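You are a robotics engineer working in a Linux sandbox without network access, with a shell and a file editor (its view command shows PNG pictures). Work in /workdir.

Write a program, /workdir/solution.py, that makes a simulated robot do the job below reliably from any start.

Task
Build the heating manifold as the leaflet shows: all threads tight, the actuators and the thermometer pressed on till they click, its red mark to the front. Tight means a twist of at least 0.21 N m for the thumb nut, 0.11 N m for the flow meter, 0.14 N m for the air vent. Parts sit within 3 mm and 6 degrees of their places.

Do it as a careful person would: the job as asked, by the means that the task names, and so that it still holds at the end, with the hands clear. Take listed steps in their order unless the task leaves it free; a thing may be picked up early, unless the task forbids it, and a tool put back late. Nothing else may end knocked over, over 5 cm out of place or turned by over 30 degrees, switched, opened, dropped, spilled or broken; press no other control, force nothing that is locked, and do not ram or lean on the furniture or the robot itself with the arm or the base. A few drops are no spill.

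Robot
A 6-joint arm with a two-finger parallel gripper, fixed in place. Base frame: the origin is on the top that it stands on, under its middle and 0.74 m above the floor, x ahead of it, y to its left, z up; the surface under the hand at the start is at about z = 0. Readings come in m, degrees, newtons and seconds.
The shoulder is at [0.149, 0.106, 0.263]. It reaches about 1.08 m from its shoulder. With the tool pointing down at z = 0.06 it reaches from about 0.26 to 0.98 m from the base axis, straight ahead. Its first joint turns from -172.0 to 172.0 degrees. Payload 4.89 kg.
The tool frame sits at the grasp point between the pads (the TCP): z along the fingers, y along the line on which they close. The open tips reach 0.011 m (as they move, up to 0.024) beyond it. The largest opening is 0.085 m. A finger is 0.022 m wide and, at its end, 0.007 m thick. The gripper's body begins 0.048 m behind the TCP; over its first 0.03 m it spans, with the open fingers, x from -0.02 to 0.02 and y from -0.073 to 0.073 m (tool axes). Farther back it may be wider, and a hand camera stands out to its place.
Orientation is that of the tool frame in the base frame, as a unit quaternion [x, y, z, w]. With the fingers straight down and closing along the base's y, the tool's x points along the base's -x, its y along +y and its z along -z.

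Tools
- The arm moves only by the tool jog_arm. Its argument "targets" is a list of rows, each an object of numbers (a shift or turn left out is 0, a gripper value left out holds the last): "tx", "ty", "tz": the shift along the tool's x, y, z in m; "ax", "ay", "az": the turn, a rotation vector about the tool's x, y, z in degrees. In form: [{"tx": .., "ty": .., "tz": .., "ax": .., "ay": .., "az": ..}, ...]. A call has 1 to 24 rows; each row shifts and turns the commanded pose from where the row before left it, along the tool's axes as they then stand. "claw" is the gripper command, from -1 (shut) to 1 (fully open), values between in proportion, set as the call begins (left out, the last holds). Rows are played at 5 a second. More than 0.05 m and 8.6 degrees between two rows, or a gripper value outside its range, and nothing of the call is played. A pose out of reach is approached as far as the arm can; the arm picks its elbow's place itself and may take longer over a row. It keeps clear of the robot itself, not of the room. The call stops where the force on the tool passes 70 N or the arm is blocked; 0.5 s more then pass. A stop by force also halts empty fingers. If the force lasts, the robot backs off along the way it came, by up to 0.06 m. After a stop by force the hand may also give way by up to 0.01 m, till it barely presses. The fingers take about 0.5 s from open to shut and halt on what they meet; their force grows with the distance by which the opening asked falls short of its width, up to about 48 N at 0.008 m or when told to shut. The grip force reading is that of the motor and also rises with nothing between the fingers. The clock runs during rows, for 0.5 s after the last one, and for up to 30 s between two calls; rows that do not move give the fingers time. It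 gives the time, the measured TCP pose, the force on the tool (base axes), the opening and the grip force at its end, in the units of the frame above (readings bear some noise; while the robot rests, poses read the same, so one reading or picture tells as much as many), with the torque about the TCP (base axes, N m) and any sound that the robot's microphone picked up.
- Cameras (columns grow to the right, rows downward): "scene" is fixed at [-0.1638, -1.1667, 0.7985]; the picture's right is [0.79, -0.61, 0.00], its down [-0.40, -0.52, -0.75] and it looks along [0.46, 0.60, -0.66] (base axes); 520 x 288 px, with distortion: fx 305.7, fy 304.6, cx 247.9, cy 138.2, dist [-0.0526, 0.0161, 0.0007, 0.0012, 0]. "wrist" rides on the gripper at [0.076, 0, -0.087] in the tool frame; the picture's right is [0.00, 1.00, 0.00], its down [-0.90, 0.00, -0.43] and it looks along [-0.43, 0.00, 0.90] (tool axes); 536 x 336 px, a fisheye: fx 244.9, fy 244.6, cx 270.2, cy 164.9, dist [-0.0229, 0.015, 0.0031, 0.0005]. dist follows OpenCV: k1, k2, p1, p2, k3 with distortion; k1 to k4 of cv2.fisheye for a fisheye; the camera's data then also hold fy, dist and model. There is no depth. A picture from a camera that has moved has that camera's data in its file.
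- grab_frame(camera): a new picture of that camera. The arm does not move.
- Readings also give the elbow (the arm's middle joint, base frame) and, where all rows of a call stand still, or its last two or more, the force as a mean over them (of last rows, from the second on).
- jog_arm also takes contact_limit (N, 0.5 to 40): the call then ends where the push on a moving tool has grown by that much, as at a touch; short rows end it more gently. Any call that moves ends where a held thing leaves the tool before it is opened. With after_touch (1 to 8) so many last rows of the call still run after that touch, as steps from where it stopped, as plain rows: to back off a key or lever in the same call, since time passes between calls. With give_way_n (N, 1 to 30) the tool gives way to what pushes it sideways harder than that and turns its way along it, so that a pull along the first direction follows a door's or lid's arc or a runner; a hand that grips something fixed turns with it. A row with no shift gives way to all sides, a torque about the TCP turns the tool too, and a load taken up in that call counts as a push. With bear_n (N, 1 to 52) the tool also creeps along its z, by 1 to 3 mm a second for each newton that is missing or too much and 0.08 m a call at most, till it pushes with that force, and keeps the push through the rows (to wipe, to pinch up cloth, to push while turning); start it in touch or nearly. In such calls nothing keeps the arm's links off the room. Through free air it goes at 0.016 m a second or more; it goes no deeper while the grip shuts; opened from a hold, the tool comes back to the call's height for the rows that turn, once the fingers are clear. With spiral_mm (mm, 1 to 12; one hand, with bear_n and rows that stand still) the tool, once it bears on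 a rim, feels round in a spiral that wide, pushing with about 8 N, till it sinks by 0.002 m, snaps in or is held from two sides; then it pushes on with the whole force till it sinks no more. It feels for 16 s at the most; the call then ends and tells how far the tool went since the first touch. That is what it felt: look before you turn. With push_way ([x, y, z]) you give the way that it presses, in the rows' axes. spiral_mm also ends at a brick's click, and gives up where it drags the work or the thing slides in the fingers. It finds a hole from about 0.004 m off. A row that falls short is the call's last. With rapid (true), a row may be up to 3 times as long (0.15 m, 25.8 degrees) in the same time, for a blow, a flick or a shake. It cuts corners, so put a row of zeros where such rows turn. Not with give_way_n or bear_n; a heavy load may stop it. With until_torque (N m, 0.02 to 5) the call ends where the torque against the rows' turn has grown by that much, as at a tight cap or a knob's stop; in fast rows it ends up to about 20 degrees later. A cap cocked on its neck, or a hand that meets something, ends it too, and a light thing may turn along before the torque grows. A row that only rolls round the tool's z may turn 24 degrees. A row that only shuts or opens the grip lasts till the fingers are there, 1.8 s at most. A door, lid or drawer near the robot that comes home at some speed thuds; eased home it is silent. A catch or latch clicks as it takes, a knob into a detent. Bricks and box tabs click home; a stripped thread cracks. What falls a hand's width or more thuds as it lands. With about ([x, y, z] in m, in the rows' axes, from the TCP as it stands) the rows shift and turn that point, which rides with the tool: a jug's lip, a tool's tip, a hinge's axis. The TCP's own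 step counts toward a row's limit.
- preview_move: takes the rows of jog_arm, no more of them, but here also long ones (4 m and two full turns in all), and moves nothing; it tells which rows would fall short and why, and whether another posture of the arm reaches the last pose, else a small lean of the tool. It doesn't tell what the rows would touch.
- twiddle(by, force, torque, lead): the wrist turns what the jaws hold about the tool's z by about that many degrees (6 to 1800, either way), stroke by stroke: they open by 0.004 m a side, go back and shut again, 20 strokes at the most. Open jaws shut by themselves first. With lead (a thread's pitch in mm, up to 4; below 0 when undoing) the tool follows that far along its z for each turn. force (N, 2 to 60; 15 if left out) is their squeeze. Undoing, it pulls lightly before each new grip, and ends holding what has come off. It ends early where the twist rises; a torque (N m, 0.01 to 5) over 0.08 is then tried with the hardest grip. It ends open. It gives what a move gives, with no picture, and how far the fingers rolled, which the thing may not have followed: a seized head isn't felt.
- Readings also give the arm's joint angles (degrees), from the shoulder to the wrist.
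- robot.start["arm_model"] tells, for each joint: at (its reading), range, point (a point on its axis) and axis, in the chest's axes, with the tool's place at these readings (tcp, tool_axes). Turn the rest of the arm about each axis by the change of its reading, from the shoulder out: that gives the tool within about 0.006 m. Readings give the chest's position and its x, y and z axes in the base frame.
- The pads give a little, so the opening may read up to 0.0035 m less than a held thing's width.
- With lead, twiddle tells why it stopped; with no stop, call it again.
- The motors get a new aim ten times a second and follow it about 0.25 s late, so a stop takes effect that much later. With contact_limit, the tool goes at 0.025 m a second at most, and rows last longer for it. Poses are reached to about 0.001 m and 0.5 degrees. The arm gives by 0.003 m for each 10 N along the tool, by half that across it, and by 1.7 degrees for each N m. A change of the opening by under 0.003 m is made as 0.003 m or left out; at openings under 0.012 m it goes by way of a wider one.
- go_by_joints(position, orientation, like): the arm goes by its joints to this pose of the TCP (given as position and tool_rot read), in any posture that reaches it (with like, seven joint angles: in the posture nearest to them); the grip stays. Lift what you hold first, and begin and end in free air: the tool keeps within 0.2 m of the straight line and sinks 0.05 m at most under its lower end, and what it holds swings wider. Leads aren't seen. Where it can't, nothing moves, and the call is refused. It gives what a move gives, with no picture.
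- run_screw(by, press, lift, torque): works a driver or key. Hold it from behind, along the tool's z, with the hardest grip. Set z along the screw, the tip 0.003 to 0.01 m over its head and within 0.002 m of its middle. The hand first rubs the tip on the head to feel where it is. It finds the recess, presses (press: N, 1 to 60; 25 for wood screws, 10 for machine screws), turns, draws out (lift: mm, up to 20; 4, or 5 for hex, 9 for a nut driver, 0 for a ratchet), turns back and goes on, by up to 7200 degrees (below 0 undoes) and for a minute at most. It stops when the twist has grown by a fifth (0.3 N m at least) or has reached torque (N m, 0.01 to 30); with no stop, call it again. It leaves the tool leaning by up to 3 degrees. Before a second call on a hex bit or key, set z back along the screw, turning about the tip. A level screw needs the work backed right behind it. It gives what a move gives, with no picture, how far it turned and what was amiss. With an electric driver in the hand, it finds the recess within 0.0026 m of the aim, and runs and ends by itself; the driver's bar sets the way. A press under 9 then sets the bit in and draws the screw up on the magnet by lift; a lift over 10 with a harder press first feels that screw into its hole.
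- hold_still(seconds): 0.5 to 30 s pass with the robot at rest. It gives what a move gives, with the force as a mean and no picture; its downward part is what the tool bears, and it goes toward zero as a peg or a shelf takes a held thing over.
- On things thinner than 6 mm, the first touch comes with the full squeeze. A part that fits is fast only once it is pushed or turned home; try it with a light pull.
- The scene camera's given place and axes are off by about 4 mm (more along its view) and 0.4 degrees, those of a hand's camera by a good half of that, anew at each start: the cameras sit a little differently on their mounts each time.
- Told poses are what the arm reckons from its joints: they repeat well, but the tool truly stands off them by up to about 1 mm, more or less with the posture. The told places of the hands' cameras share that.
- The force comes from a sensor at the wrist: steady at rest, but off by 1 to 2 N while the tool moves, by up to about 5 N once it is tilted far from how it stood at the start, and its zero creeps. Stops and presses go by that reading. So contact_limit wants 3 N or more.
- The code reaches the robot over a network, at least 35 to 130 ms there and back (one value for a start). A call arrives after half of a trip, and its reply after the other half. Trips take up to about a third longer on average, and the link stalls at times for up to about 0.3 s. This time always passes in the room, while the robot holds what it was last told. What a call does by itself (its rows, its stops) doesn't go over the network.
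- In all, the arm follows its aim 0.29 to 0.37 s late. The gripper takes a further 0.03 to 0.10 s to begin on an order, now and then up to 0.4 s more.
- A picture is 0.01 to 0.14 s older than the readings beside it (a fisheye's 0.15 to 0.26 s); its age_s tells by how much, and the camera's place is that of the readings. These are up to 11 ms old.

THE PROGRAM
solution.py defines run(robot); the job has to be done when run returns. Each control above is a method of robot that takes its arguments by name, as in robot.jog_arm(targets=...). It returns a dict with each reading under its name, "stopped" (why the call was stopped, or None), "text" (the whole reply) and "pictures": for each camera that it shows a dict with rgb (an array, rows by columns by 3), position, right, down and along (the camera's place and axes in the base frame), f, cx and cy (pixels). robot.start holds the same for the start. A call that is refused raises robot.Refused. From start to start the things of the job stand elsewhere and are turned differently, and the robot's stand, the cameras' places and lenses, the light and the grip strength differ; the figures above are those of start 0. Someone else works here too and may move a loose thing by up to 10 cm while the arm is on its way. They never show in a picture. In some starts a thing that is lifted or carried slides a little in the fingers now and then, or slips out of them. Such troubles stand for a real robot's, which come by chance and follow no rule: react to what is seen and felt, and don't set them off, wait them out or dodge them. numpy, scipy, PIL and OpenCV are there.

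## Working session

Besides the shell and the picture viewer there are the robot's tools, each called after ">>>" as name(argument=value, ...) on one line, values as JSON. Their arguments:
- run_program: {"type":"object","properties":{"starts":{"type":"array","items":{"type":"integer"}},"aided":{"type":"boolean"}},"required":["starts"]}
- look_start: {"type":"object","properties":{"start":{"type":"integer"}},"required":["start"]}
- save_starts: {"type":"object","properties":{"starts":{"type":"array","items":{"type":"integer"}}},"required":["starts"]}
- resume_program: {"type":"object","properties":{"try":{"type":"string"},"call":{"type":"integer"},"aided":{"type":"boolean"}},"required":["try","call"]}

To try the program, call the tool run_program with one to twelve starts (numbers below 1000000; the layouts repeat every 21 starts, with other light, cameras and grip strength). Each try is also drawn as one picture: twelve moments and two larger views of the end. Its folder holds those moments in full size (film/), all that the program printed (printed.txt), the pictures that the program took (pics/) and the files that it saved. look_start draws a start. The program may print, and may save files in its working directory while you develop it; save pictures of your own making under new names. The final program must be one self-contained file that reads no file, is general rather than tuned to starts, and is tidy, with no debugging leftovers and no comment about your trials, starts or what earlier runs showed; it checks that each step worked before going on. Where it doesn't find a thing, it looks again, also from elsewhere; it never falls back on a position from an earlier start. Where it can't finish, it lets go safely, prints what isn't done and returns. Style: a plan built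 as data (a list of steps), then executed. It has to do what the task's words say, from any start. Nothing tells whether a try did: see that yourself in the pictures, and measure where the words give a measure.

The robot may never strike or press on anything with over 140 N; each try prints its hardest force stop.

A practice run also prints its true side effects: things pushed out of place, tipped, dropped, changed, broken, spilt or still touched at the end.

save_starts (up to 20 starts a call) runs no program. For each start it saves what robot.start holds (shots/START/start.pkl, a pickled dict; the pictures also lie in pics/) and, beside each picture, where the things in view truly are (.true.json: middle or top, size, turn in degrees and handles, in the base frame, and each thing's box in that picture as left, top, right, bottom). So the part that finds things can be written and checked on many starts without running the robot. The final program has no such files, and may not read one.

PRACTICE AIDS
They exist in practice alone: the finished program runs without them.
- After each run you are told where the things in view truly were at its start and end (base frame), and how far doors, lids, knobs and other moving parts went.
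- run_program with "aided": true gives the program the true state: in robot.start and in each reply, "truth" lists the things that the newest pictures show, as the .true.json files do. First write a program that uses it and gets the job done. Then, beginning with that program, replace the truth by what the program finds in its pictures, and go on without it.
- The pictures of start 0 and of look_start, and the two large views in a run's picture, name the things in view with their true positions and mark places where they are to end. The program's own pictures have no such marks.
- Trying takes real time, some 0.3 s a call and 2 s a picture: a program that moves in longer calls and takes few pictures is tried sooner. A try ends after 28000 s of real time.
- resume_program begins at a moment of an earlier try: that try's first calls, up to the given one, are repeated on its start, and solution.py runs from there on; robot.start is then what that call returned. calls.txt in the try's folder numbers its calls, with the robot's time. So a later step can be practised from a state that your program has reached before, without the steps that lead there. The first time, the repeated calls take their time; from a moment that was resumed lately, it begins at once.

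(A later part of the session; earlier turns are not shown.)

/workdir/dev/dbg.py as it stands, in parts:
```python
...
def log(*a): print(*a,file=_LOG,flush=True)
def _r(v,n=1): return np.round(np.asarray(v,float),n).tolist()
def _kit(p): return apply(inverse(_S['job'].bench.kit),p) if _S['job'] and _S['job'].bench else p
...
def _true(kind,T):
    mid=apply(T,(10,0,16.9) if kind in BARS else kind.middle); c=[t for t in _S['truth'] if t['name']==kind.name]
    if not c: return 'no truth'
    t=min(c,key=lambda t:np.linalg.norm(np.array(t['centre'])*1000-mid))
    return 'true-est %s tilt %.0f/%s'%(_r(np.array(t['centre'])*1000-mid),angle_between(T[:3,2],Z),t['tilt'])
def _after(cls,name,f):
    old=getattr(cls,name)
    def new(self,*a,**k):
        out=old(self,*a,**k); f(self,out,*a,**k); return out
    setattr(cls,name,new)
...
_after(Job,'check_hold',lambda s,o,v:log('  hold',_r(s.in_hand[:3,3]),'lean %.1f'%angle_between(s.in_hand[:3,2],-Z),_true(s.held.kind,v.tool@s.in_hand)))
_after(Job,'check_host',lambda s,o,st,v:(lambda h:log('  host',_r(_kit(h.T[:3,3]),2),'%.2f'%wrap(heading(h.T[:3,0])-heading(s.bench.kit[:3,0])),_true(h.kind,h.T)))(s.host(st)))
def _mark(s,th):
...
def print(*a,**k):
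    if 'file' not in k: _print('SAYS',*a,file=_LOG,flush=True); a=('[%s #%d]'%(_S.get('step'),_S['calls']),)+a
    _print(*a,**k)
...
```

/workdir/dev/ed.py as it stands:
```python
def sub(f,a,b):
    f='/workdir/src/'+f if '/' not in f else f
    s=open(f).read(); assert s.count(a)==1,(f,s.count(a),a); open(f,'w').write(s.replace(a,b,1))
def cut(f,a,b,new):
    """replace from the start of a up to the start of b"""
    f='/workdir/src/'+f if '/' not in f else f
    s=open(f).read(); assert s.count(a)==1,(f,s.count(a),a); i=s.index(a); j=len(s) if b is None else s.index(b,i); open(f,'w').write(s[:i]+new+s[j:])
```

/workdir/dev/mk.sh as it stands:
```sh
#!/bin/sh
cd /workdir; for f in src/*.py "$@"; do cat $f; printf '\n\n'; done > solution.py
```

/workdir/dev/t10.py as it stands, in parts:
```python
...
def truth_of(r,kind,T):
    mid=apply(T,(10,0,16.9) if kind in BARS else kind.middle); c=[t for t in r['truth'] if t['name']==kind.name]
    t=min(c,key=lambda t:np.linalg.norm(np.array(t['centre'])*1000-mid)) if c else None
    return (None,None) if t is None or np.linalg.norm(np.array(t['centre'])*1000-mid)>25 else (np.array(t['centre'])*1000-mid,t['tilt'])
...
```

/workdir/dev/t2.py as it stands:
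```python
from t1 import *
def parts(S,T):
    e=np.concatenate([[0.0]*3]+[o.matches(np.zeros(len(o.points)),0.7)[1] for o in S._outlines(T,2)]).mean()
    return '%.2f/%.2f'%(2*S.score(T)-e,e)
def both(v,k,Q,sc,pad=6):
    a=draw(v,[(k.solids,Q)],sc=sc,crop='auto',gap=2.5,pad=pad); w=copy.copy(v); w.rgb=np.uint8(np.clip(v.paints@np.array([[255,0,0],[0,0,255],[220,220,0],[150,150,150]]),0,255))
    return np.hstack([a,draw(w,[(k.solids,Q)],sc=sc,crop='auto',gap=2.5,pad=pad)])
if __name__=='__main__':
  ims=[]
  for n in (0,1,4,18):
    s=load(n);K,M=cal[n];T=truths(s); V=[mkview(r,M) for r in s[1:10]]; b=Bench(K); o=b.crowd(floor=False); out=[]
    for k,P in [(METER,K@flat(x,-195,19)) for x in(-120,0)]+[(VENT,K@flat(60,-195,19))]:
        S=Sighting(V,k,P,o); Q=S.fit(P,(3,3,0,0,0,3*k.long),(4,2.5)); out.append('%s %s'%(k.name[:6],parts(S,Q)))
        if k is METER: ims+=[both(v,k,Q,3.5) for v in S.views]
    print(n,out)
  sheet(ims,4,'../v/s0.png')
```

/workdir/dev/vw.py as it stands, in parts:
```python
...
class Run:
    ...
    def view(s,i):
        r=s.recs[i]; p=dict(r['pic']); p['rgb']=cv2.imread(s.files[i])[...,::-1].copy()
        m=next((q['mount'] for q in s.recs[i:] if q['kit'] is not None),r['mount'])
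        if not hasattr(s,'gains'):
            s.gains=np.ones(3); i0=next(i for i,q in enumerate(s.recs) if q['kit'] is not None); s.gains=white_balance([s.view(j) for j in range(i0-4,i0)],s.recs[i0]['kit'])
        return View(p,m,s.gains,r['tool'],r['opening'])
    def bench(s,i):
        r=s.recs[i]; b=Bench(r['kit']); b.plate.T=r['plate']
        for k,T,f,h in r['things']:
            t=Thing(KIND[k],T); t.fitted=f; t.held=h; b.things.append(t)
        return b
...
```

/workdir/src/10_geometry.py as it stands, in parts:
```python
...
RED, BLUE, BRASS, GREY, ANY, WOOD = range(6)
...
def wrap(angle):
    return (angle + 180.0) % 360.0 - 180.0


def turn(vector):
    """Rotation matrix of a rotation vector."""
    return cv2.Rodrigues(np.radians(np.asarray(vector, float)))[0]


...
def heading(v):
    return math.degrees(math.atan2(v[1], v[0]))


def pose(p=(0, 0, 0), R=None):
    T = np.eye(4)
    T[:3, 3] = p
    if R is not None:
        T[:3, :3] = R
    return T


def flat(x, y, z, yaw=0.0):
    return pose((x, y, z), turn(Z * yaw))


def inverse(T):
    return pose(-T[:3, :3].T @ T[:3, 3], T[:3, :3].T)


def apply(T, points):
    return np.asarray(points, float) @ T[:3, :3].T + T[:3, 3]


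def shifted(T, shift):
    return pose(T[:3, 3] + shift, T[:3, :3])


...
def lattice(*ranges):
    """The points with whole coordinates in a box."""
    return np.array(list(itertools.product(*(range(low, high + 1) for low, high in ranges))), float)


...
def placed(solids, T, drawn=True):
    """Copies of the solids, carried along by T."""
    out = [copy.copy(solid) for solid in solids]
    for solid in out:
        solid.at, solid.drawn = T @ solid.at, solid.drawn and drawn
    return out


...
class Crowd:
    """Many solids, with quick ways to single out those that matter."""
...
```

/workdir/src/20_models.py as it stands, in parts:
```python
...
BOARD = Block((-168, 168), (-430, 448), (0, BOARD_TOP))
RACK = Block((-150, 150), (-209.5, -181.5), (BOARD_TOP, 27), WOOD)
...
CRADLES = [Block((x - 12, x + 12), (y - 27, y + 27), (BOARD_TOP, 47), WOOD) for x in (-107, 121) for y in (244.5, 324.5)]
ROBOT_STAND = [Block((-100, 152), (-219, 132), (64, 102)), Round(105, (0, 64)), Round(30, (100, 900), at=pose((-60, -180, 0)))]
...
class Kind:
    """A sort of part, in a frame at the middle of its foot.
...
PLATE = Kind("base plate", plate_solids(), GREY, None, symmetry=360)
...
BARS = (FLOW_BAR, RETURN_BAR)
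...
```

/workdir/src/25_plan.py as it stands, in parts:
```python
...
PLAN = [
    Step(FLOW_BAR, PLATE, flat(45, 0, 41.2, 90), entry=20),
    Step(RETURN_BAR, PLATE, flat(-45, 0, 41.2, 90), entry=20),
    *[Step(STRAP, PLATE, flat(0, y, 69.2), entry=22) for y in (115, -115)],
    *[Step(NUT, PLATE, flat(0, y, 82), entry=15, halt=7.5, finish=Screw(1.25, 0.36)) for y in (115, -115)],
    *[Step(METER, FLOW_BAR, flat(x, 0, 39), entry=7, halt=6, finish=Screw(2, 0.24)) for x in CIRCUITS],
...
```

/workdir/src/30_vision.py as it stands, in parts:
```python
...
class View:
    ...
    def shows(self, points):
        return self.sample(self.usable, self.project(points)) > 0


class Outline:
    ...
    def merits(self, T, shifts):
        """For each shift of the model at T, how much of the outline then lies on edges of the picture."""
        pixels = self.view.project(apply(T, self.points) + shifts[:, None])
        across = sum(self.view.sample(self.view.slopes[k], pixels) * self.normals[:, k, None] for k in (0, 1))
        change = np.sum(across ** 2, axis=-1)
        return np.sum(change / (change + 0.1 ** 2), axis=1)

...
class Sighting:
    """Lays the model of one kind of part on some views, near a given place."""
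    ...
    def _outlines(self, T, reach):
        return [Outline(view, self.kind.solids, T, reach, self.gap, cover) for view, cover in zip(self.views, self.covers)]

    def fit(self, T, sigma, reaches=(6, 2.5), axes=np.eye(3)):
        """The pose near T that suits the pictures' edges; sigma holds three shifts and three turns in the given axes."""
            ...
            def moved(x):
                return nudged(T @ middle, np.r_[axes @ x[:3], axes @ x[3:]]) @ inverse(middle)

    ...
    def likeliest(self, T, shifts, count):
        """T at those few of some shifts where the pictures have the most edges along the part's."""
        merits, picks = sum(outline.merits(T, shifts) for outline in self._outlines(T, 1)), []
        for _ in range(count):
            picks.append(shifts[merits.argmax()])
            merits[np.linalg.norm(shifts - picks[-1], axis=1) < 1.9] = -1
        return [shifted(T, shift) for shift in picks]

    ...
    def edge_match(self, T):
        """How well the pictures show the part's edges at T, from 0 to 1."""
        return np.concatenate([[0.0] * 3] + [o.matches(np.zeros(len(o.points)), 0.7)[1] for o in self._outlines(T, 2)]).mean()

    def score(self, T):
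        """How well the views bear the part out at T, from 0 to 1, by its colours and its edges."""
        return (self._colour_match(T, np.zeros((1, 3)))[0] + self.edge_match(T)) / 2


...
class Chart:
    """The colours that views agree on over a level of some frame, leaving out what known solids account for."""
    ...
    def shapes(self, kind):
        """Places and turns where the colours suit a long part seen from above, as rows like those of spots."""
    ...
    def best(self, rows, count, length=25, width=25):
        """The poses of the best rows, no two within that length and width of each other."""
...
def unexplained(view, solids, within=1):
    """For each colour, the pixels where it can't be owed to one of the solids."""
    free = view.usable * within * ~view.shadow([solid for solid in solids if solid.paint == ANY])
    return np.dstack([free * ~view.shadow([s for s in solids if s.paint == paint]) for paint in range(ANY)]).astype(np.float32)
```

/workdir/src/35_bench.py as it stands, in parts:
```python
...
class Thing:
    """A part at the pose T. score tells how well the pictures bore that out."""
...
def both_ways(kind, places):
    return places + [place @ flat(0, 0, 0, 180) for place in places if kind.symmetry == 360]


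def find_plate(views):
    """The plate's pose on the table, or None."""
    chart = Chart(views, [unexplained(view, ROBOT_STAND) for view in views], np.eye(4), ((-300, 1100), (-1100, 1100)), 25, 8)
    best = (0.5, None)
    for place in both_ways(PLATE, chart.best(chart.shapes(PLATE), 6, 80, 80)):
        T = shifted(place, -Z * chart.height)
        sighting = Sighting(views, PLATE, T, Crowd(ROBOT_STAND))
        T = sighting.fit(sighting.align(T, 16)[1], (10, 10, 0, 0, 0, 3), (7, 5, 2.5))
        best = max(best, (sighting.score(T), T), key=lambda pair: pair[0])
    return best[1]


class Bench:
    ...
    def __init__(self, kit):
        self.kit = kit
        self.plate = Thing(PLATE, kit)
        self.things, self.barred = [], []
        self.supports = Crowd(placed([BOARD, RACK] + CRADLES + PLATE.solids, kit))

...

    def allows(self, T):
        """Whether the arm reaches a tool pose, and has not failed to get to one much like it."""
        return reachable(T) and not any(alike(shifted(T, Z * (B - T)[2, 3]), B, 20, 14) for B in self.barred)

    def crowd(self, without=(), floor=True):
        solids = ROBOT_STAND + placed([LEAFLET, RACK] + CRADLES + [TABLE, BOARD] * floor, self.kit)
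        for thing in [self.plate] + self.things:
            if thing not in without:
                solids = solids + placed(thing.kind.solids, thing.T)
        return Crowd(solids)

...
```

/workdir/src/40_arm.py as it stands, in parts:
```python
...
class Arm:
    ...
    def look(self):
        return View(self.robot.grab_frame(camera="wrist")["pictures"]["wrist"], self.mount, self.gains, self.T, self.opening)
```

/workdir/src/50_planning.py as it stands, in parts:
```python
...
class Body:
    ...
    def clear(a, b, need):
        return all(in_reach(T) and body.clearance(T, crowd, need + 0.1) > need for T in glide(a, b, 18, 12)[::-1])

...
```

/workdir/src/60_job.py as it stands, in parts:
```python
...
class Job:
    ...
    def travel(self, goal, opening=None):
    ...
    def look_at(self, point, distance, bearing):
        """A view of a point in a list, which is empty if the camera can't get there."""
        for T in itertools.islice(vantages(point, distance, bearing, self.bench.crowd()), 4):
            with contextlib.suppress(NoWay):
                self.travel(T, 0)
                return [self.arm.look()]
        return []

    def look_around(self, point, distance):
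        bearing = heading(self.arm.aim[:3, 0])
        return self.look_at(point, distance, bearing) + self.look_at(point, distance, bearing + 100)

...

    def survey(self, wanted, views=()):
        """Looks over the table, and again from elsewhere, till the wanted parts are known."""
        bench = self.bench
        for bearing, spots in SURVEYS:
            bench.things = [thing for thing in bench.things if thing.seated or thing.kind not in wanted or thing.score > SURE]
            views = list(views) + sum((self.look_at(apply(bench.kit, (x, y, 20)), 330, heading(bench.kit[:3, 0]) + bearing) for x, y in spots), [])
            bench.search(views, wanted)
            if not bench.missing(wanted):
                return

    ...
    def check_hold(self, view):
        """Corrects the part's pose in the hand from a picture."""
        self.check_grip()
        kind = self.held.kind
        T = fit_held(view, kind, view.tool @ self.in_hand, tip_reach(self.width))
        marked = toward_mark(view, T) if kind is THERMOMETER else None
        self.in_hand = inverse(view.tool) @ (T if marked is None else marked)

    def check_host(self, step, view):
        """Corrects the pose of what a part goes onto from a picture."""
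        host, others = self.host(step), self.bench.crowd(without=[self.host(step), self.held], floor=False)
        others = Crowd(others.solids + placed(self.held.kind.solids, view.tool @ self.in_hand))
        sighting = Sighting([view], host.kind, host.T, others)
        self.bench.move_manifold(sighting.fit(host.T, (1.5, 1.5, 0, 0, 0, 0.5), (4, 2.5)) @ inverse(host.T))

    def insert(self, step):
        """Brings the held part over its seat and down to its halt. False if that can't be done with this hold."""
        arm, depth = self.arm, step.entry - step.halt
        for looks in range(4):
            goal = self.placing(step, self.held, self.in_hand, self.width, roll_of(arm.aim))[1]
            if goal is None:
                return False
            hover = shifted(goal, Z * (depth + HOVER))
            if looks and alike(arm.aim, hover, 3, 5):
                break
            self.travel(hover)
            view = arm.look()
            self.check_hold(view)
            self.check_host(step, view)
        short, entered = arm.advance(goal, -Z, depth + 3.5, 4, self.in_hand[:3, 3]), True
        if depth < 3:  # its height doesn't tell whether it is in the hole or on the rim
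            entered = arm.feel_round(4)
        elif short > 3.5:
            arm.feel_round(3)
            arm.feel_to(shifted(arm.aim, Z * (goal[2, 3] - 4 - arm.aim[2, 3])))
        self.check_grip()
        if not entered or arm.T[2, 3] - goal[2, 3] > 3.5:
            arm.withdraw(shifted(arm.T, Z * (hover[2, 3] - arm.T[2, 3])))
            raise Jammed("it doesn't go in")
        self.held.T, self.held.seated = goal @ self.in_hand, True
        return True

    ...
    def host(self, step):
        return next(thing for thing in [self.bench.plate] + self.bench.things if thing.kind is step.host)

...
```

```bash
cd /workdir/dev; export OMP_NUM_THREADS=1 OPENBLAS_NUM_THREADS=1; cat > e.py <<'E'
from ed import *
sub('35_bench.py','''def find_plate(views):
    """The plate's pose on the table, or None."""''','''def find_plate(views, kind=PLATE):
    """The pose on the table of the plate, bare or with what is built on it, or None."""''')
sub('35_bench.py','''    for place in both_ways(PLATE, chart.best(chart.shapes(PLATE), 6, 80, 80)):
        T = shifted(place, -Z * chart.height)
        sighting = Sighting(views, PLATE, T, Crowd(ROBOT_STAND))''','''    for place in both_ways(kind, chart.best(chart.shapes(kind), 6, 80, 80)):
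        T = shifted(place, -Z * chart.height)
        sighting = Sighting(views, kind, T, Crowd(ROBOT_STAND))''')
cut('35_bench.py','''        self.plate = Thing(PLATE, kit)''','''    def allows(''','''        self.plate, self.manifold = Thing(PLATE, kit), PLATE
        self.built, self.things, self.barred = [self.plate], [], []
        self.move_manifold(np.eye(4))

    def mark_fitted(self, thing):
        thing.fitted = True
        self.built.append(thing)
        self.manifold = Kind("manifold", self.manifold.solids + placed(thing.kind.solids, inverse(self.plate.T) @ thing.T), GREY, None, 360)
        self.move_manifold(np.eye(4))

    def move_manifold(self, change):
        for thing in self.built:
            thing.T = change @ thing.T
        self.supports = Crowd(placed([BOARD, RACK] + CRADLES, self.kit) + placed(self.manifold.solids, self.plate.T))

    def track_manifold(self, view, host, held):
        """Corrects the manifold's pose, by all that shows of it and then by one part of it. False if it doesn't show there."""
        def sighting(kind, T, without):
            return Sighting([view], kind, T, Crowd(self.crowd(without + [held], floor=False).solids + placed(held.kind.solids, held.T)))

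        whole = sighting(self.manifold, self.plate.T, self.built)
        if whole.views:
            starts = whole.likeliest(self.plate.T, lattice((-6, 6), (-6, 6), (0, 0)), 2) + [self.plate.T]
            T = max((whole.fit(start, (1.5, 1.5, 0, 0, 0, 0.5), (3, 2)) for start in starts), key=whole.edge_match)
            if whole.edge_match(T) < 0.36:
                return False
            self.move_manifold(T @ inverse(self.plate.T))
        self.move_manifold(sighting(host.kind, host.T, [host]).fit(host.T, (0.5, 0.5, 0, 0, 0, 0.1), (2,)) @ inverse(host.T))
        return True

''')
E
python e.py; sh mk.sh
sed -i 's/t.fitted=f; t.held=h; b.things.append(t)/t.held=h; b.things.append(t); f and b.mark_fitted(t)/; s/b.plate.T=r\[.plate.\]/b.move_manifold(r["plate"]@inverse(b.plate.T))/' vw.py; cat vw.py | grep -n "def bench" -A5
cat > t13.py <<'E'
# host regression
from t10 import *
stats={}; rng=np.random.default_rng(0); em=[]
_e=Sighting.edge_match
def e2(s,T): em.append(_e(s,T)); return em[-1]
Sighting.edge_match=e2
for n in sys.argv[1:]:
    R=Run(n); out=[]
    for i,r in enumerate(R.recs):
        if r['who']!='insert': continue
        st=PLAN[r['step']]; v=R.view(i); b=R.bench(i); held=[t for t in b.things if t.held][0]; host=next(t for t in b.built if t.kind is st.host); held.T=v.tool@r['in_hand']
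        P0=b.plate.T; t0=time.time(); em.clear(); ok=b.track_manifold(v,host,held); m=em[-1] if em else np.nan; dt=time.time()-t0; P1=b.plate.T; seat=(host.T@st.seat)[:3,3]
        e=truth_of(r,host.kind,host.T)[0] if host.kind in BARS else None
        b.move_manifold(pose(turn(Z*rng.uniform(0,360))@X*4)); b.track_manifold(v,host,held); d4=np.linalg.norm((host.T@st.seat)[:3,3]-seat)
        b.move_manifold(pose(turn(Z*rng.uniform(0,360))@X*rng.uniform(15,90))); em.clear(); b.track_manifold(v,host,held); w=em[-1] if em else np.nan
        stats.setdefault(st.kind.name,[]).append((np.nan if e is None else np.linalg.norm(e[:2]),m,w,d4,np.linalg.norm((P1-P0)[:3,3]),dt))
        if not ok or np.isnan(m) or d4>0.7: print(n,i,st.kind.name,np.round(stats[st.kind.name][-1],2))
print('error | match right, wrong, d4, moved, s')
for k,v in stats.items():
    v=np.array(v); print('%-14s %d'%(k,len(v)),' '.join('%.2f/%.2f'%(np.nanmedian(v[:,c]),(np.nanmin if c==1 else np.nanmax)(v[:,c])) for c in range(v.shape[1])))
E
(python t13.py 016_start2 016_start5 016_start0 016_start1 014_start0 > /tmp/o1 2>&1 &  python t13.py 016_start9 016_start13 016_start3 016_start4 015_start2 > /tmp/o2 2>&1; wait); cat /tmp/o1 /tmp/o2 | grep -v "Warn\|np.nan"
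```

```text
12:    def bench(s,i):
13-        r=s.recs[i]; b=Bench(r['kit']); b.move_manifold(r["plate"]@inverse(b.plate.T))
14-        for k,T,f,h in r['things']:
15-            t=Thing(KIND[k],T); t.held=h; b.things.append(t); f and b.mark_fitted(t)
16-        return b
17-    def target(s,i,b):
error | match right, wrong, d4, moved, s
flow bar       6 nan/nan 0.65/0.54 0.14/0.48 0.02/0.14 0.49/0.85 0.10/0.10
return bar     5 nan/nan 0.61/0.48 0.16/0.20 0.00/0.03 0.62/0.84 0.15/0.15
clamp strap    10 nan/nan 0.62/0.47 0.24/0.43 0.02/0.06 0.57/1.81 0.29/0.33
thumb nut      12 nan/nan 0.63/0.51 0.24/0.40 0.01/0.01 0.54/1.54 0.31/0.36
flow meter     18 0.61/1.72 0.60/0.49 0.19/0.23 0.00/0.05 0.44/1.50 0.36/0.38
lock ring      11 0.83/1.28 0.57/0.52 0.24/0.32 0.01/0.03 0.53/1.25 0.32/0.36
air vent       3 0.57/0.74 0.62/0.52 0.19/0.35 0.01/0.01 1.12/1.47 0.29/0.30
thermometer    3 0.51/0.69 0.58/0.52 0.22/0.25 0.02/0.04 0.67/1.36 0.37/0.39
adapter ring   10 0.45/1.16 0.55/0.44 0.22/0.36 0.01/0.04 0.97/2.87 0.32/0.34
valve actuator 6 0.52/0.71 0.51/0.43 0.16/0.21 0.03/0.07 0.97/1.38 0.37/0.40
error | match right, wrong, d4, moved, s
flow bar       5 nan/nan 0.69/0.60 0.20/0.53 0.03/0.44 0.39/0.95 0.10/0.11
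return bar     5 nan/nan 0.61/0.52 0.20/0.24 0.01/0.02 0.30/0.62 0.15/0.20
clamp strap    10 nan/nan 0.66/0.53 0.21/0.50 0.01/0.23 0.94/2.32 0.29/0.33
thumb nut      9 nan/nan 0.62/0.55 0.24/0.44 0.01/0.03 0.79/1.45 0.33/0.36
flow meter     15 0.86/1.63 0.61/0.55 0.23/0.39 0.01/0.06 0.54/1.05 0.35/0.37
lock ring      6 0.49/1.28 0.59/0.56 0.24/0.37 0.02/0.02 0.95/1.94 0.36/0.37
air vent       2 0.84/0.94 0.61/0.60 0.24/0.26 0.02/0.04 0.86/1.02 0.31/0.32
thermometer    2 1.30/2.09 0.59/0.54 0.28/0.35 0.01/0.01 1.70/1.97 0.37/0.37
adapter ring   6 0.77/1.28 0.56/0.52 0.26/0.37 0.02/0.04 1.03/2.18 0.33/0.36
valve actuator 6 1.72/2.43 0.58/0.51 0.22/0.28 0.03/0.09 1.35/1.87 0.40/0.42
```

```bash
cd /workdir/dev; export OMP_NUM_THREADS=1 OPENBLAS_NUM_THREADS=1; cat > e.py <<'E'
from ed import *
cut('35_bench.py','''    def track_manifold(''','''    def allows(''','''    def track_manifold(self, view, host, held):
        """Corrects the manifold's pose, by all that shows of it and then by one part of it. Tells whether it showed well."""
        def sighting(kind, T, without):
            return Sighting([view], kind, T, Crowd(self.crowd(without + [held], floor=False).solids + placed(held.kind.solids, held.T)))

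        whole = sighting(self.manifold, self.plate.T, self.built)
        starts = whole.likeliest(self.plate.T, lattice((-6, 6), (-6, 6), (0, 0)), 2) + [self.plate.T]
        T = max((whole.fit(start, (1.5, 1.5, 0, 0, 0, 0.5), (3, 2)) for start in starts), key=whole.edge_match)
        self.move_manifold(T @ inverse(self.plate.T))
        self.move_manifold(sighting(host.kind, host.T, [host]).fit(host.T, (0.5, 0.5, 0, 0, 0, 0.1), (2,)) @ inverse(host.T))
        return whole.edge_match(T) > 0.4

''')
sub('30_vision.py','''        merits, picks = sum(outline.merits(T, shifts) for outline in self._outlines(T, 1)), []''','''        merits, picks = sum((outline.merits(T, shifts) for outline in self._outlines(T, 1)), -1e-6 * np.linalg.norm(shifts, axis=1)), []''')
cut('60_job.py','''    def check_host(''','''    def insert(''','')
sub('60_job.py','''            view = arm.look()
            self.check_hold(view)
            self.check_host(step, view)
''','''            view = arm.look()
            self.check_hold(view)
            if not self.bench.track_manifold(view, self.host(step), self.held) and not looks:
                self.find_manifold()
''')
sub('60_job.py','''        self.in_hand = inverse(view.tool) @ (T if marked is None else marked)
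''','''        self.held.T = T if marked is None else marked
        self.in_hand = inverse(view.tool) @ self.held.T
''')
sub('60_job.py','''                self.travel(T, 0)
''','''                self.travel(T, None if self.held else 0)
''')
sub('60_job.py','''self.bench.crowd()), 4):''','''self.bench.crowd(without=[self.held])), 4):''')
sub('60_job.py','''    def survey(self''','''    def find_manifold(self):
        """Looks from afar whether the manifold has moved."""
        bench = self.bench
        T = find_plate(self.look_around(bench.plate.middle, 350), bench.manifold)
        if T is not None:
            bench.move_manifold(T @ inverse(bench.plate.T))

    def survey(self''')
sub('60_job.py','''        return next(thing for thing in [self.bench.plate] + self.bench.things if thing.kind is step.host)''','''        return next(thing for thing in self.bench.built if thing.kind is step.host)''')
sub('/workdir/dev/dbg.py',"""_after(Job,'check_host',lambda s,o,st,v:(lambda h:log('  host',_r(_kit(h.T[:3,3]),2),'%.2f'%wrap(heading(h.T[:3,0])-heading(s.bench.kit[:3,0])),_true(h.kind,h.T)))(s.host(st)))""",
"""_after(Bench,'track_manifold',lambda s,o,v,h,held:log('  host',o,_r(_kit(h.T[:3,3]),2),'%.2f'%wrap(heading(h.T[:3,0])-heading(s.kit[:3,0])),_true(h.kind,h.T)))""")
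E
python e.py; sh mk.sh; cat > a.py <<'E'
from t10 import *
for n in ('016_start0','016_start1','016_start3','016_start4','016_start9','015_start7'):
    R=Run(n); k=0
    for i,r in enumerate(R.recs):
        if r['kit'] is None or 'look_at' not in r['who'] or r['step'] is None: continue
        v=R.view(i); b=R.bench(i)
        if v.eye[2]<250 or v.shows(apply(b.plate.T,PLATE.halo)).mean()<0.85 or k>3: continue
        k+=1; t0=time.time(); T=find_plate([v],b.manifold)
        print(n,i,r['step'],T is not None and np.round(np.r_[(inverse(b.plate.T)@T)[:2,3],heading((inverse(b.plate.T)@T)[:3,0])],1),'%.1f'%(time.time()-t0))
E
python a.py
```

```text
016_start0 45 8 False 1.7
016_start0 51 8 False 1.7
016_start0 56 8 [ -0.4 -10.2  -0.1] 1.7
016_start0 62 8 False 1.7
016_start1 74 16 False 2.0
016_start1 83 16 False 2.0
016_start1 92 16 False 2.1
016_start1 101 16 False 2.0
016_start3 41 8 [ 0.3 -0.   0.3] 1.6
016_start3 47 8 False 1.6
016_start3 52 8 [ 0.3 -0.1  0.3] 1.7
016_start3 58 8 False 1.6
016_start4 34 5 [-0.2  0.7  0.1] 1.5
016_start4 43 5 [0.1 1.8 0.5] 1.4
016_start4 52 5 [-0.   0.7  0.1] 1.5
016_start4 61 5 [-0.2  0.6  0.1] 1.5
```

```bash
cd /workdir/dev; export OMP_NUM_THREADS=1 OPENBLAS_NUM_THREADS=1; cat > a.py <<'E'
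from t10 import *
def fp(views,kind,P):
    chart = Chart(views, [unexplained(view, ROBOT_STAND) for view in views], np.eye(4), ((-300, 1100), (-1100, 1100)), 25, 8)
    out=[]
    for place in both_ways(kind, chart.best(chart.shapes(PLATE), 6, 80, 80)):
        T = shifted(place, -Z * chart.height)
        S = Sighting(views, kind, T, Crowd(ROBOT_STAND))
        D=inverse(P)@T
        T=max((S.fit(s,(5,5,0,0,0,3),(5,3,2)) for R in (-4,0,4) for s in S.likeliest(T@flat(0,0,0,R),2*lattice((-10,10),(-10,10),(0,0)),1)),key=S.edge_match)
        E=inverse(P)@T
        out.append((round(S.edge_match(T),2),round(S.score(T),2),np.round(np.r_[D[:2,3],heading(D[:3,0])]).tolist(),np.round(np.r_[E[:2,3],heading(E[:3,0])],1).tolist()))
    return sorted(out)[::-1][:2]
for n in ('016_start0','016_start1','016_start3','016_start4'):
    R=Run(n); k=0
    for i,r in enumerate(R.recs):
        if r['kit'] is None or 'look_at' not in r['who'] or r['step'] is None: continue
        v=R.view(i); b=R.bench(i)
        if v.eye[2]<250 or v.shows(apply(b.plate.T,PLATE.halo)).mean()<0.85 or k>2: continue
        k+=1; t0=time.time(); 
        print(n,i,r['step'],np.round(apply(inverse(b.kit),v.eye)),str(fp([v],b.manifold,b.plate.T)).replace('np.float64',''),'%.1f'%(time.time()-t0))
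E
python a.py
```

```text
016_start0 45 8 [-147.  102.  329.] [((0.28), (0.27), [108.0, -76.0, 150.0], [111.8, -88.2, 146.0]), ((0.27), (0.4), [-12.0, -12.0, 168.0], [-0.1, -1.6, 172.5])] 8.0
016_start0 51 8 [-121. -118.  329.] [((0.29), (0.42), [-12.0, 12.0, 12.0], [-4.0, 6.0, 7.3]), ((0.29), (0.4), [-12.0, 12.0, -168.0], [-4.3, 2.4, -172.7])] 7.9
016_start0 56 8 [-147.  102.  329.] [((0.3), (0.27), [132.0, -76.0, -0.0], [149.5, -68.0, 4.2]), ((0.29), (0.26), [132.0, -76.0, 180.0], [149.3, -68.2, -175.9])] 8.0
016_start1 74 16 [-152.   99.  328.] [((0.36), (0.41), [13.0, -119.0, 6.0], [1.4, -100.3, 0.8]), ((0.32), (0.35), [13.0, -119.0, -174.0], [1.7, -100.8, -179.1])] 10.0
016_start1 83 16 [-152.   98.  328.] [((0.47), (0.56), [-11.0, 1.0, -6.0], [1.2, 0.1, -0.4]), ((0.34), (0.4), [-11.0, 1.0, 174.0], [2.4, -0.9, 178.6])] 9.6
016_start1 92 16 [-152.   98.  328.] [((0.31), (0.28), [125.0, -159.0, 120.0], [127.7, -157.1, 115.5]), ((0.3), (0.4), [21.0, -23.0, -12.0], [3.2, -6.3, -7.2])] 9.2
016_start3 41 8 [-148.   99.  332.] [((0.29), (0.4), [-11.0, -14.0, 168.0], [3.4, -1.1, 172.6]), ((0.29), (0.31), [77.0, -29.0, 168.0], [95.4, -8.6, 171.9])] 8.4
016_start3 47 8 [-120. -117.  332.] [((0.29), (0.43), [-11.0, 10.0, 12.0], [7.3, -1.7, 7.8]), ((0.28), (0.42), [-11.0, 10.0, -168.0], [1.6, -1.4, -172.3])] 8.5
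016_start3 52 8 [-148.   99.  332.] [((0.64), (0.65), [-3.0, -6.0, 0.0], [0.3, -0.1, 0.3]), ((0.57), (0.56), [-3.0, -6.0, -180.0], [0.3, -0.5, -179.8])] 8.1
016_start4 34 5 [-150.   98.  326.] [((0.66), (0.66), [-12.0, 5.0, -0.0], [-0.2, 0.7, 0.1]), ((0.56), (0.57), [-12.0, 5.0, 180.0], [-0.8, 0.4, -179.9])] 7.7
016_start4 43 5 [-151.   97.  326.] [((0.66), (0.67), [-12.0, 5.0, -0.0], [0.1, 1.8, 0.5]), ((0.56), (0.58), [-12.0, 5.0, 180.0], [-0.6, 1.5, -179.5])] 7.4
016_start4 52 5 [-151.   98.  327.] [((0.28), (0.45), [-12.0, -11.0, -12.0], [1.9, 0.3, -7.6]), ((0.28), (0.43), [-12.0, -11.0, 168.0], [1.6, -1.0, 172.3])] 7.6
```

```bash
cd /workdir/dev; export OMP_NUM_THREADS=1 OPENBLAS_NUM_THREADS=1; cat > e.py <<'E'
from ed import *
sub('35_bench.py','''def find_plate(views, kind=PLATE):
    """The pose on the table of the plate, bare or with what is built on it, or None."""''','''def find_plate(views):
    """The bare plate's pose on the table, or None."""''')
sub('35_bench.py','''    for place in both_ways(kind, chart.best(chart.shapes(kind), 6, 80, 80)):
        T = shifted(place, -Z * chart.height)
        sighting = Sighting(views, kind, T, Crowd(ROBOT_STAND))''','''    for place in both_ways(PLATE, chart.best(chart.shapes(PLATE), 6, 80, 80)):
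        T = shifted(place, -Z * chart.height)
        sighting = Sighting(views, PLATE, T, Crowd(ROBOT_STAND))''')
sub('35_bench.py','''    def allows(''','''    def relocate_manifold(self, views):
        """Looks for the manifold up to a hand's width from where it was."""
        sighting, shifts = Sighting(views, self.manifold, self.plate.T, Crowd(ROBOT_STAND), most=1), 3 * lattice((-35, 35), (-35, 35), (0, 0))
        sighting.gap = 16
        starts = [sighting.likeliest(self.plate.T @ flat(0, 0, 0, yaw), shifts, 1)[0] for yaw in range(-12, 13, 2)]
        T = max((sighting.fit(start, (3, 3, 0, 0, 0, 2), (4, 2.5)) for start in starts), key=sighting.edge_match)
        if sighting.edge_match(T) > 0.45:
            self.move_manifold(T @ inverse(self.plate.T))

    def allows(''')
cut('60_job.py','''    def find_manifold(self):''','''    def survey(self''','')
sub('60_job.py','''                self.find_manifold()
''','''                self.bench.relocate_manifold(self.look_at(self.bench.plate.middle, 330, heading(arm.aim[:3, 0])))
''')
E
python e.py; sh mk.sh; cat > a.py <<'E'
from t10 import *
rng=np.random.default_rng(0)
for n in ('016_start0','016_start1','016_start3','016_start4'):
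    R=Run(n); k=0
    for i,r in enumerate(R.recs):
        if r['kit'] is None or 'look_at' not in r['who'] or r['step'] is None: continue
        v=R.view(i); b=R.bench(i)
        if v.eye[2]<250 or v.shows(apply(b.plate.T,PLATE.halo)).mean()<0.85 or k>2: continue
        k+=1; t0=time.time(); P=b.plate.T; b.move_manifold(P@flat(*rng.uniform(-70,70,2),0,rng.uniform(-10,10))@inverse(P)); b.relocate_manifold([v]); E=inverse(P)@b.plate.T
        print(n,i,r['step'],np.round(np.r_[E[:2,3],heading(E[:3,0])],1),'%.1f'%(time.time()-t0))
E
python a.py
```

```text
016_start0 45 8 [-1.4 -1.   0.1] 6.9
016_start0 51 8 [-0.2  0.1 -0.1] 7.2
016_start0 56 8 [-0.2 -0.2  0.1] 7.1
016_start1 74 16 [0.7 0.2 0.2] 8.0
016_start1 83 16 [0.2 0.2 0.3] 7.3
016_start1 92 16 [0.6 0.1 0.2] 8.4
016_start3 41 8 [ 0.5 -0.1  0.3] 6.6
016_start3 47 8 [-0.4 -0.1  0.3] 7.6
016_start3 52 8 [ 0.5 -0.1  0.3] 6.6
016_start4 34 5 [-0.1  0.7  0.1] 7.0
016_start4 43 5 [0.2 1.8 0.5] 7.3
016_start4 52 5 [0.1 0.7 0.1] 6.9
```

```bash
cd /workdir/dev; sh mk.sh dev/dbg.py; cd ..; python -c "import solution"; rm -f log.txt
```

```text
(no output)
```

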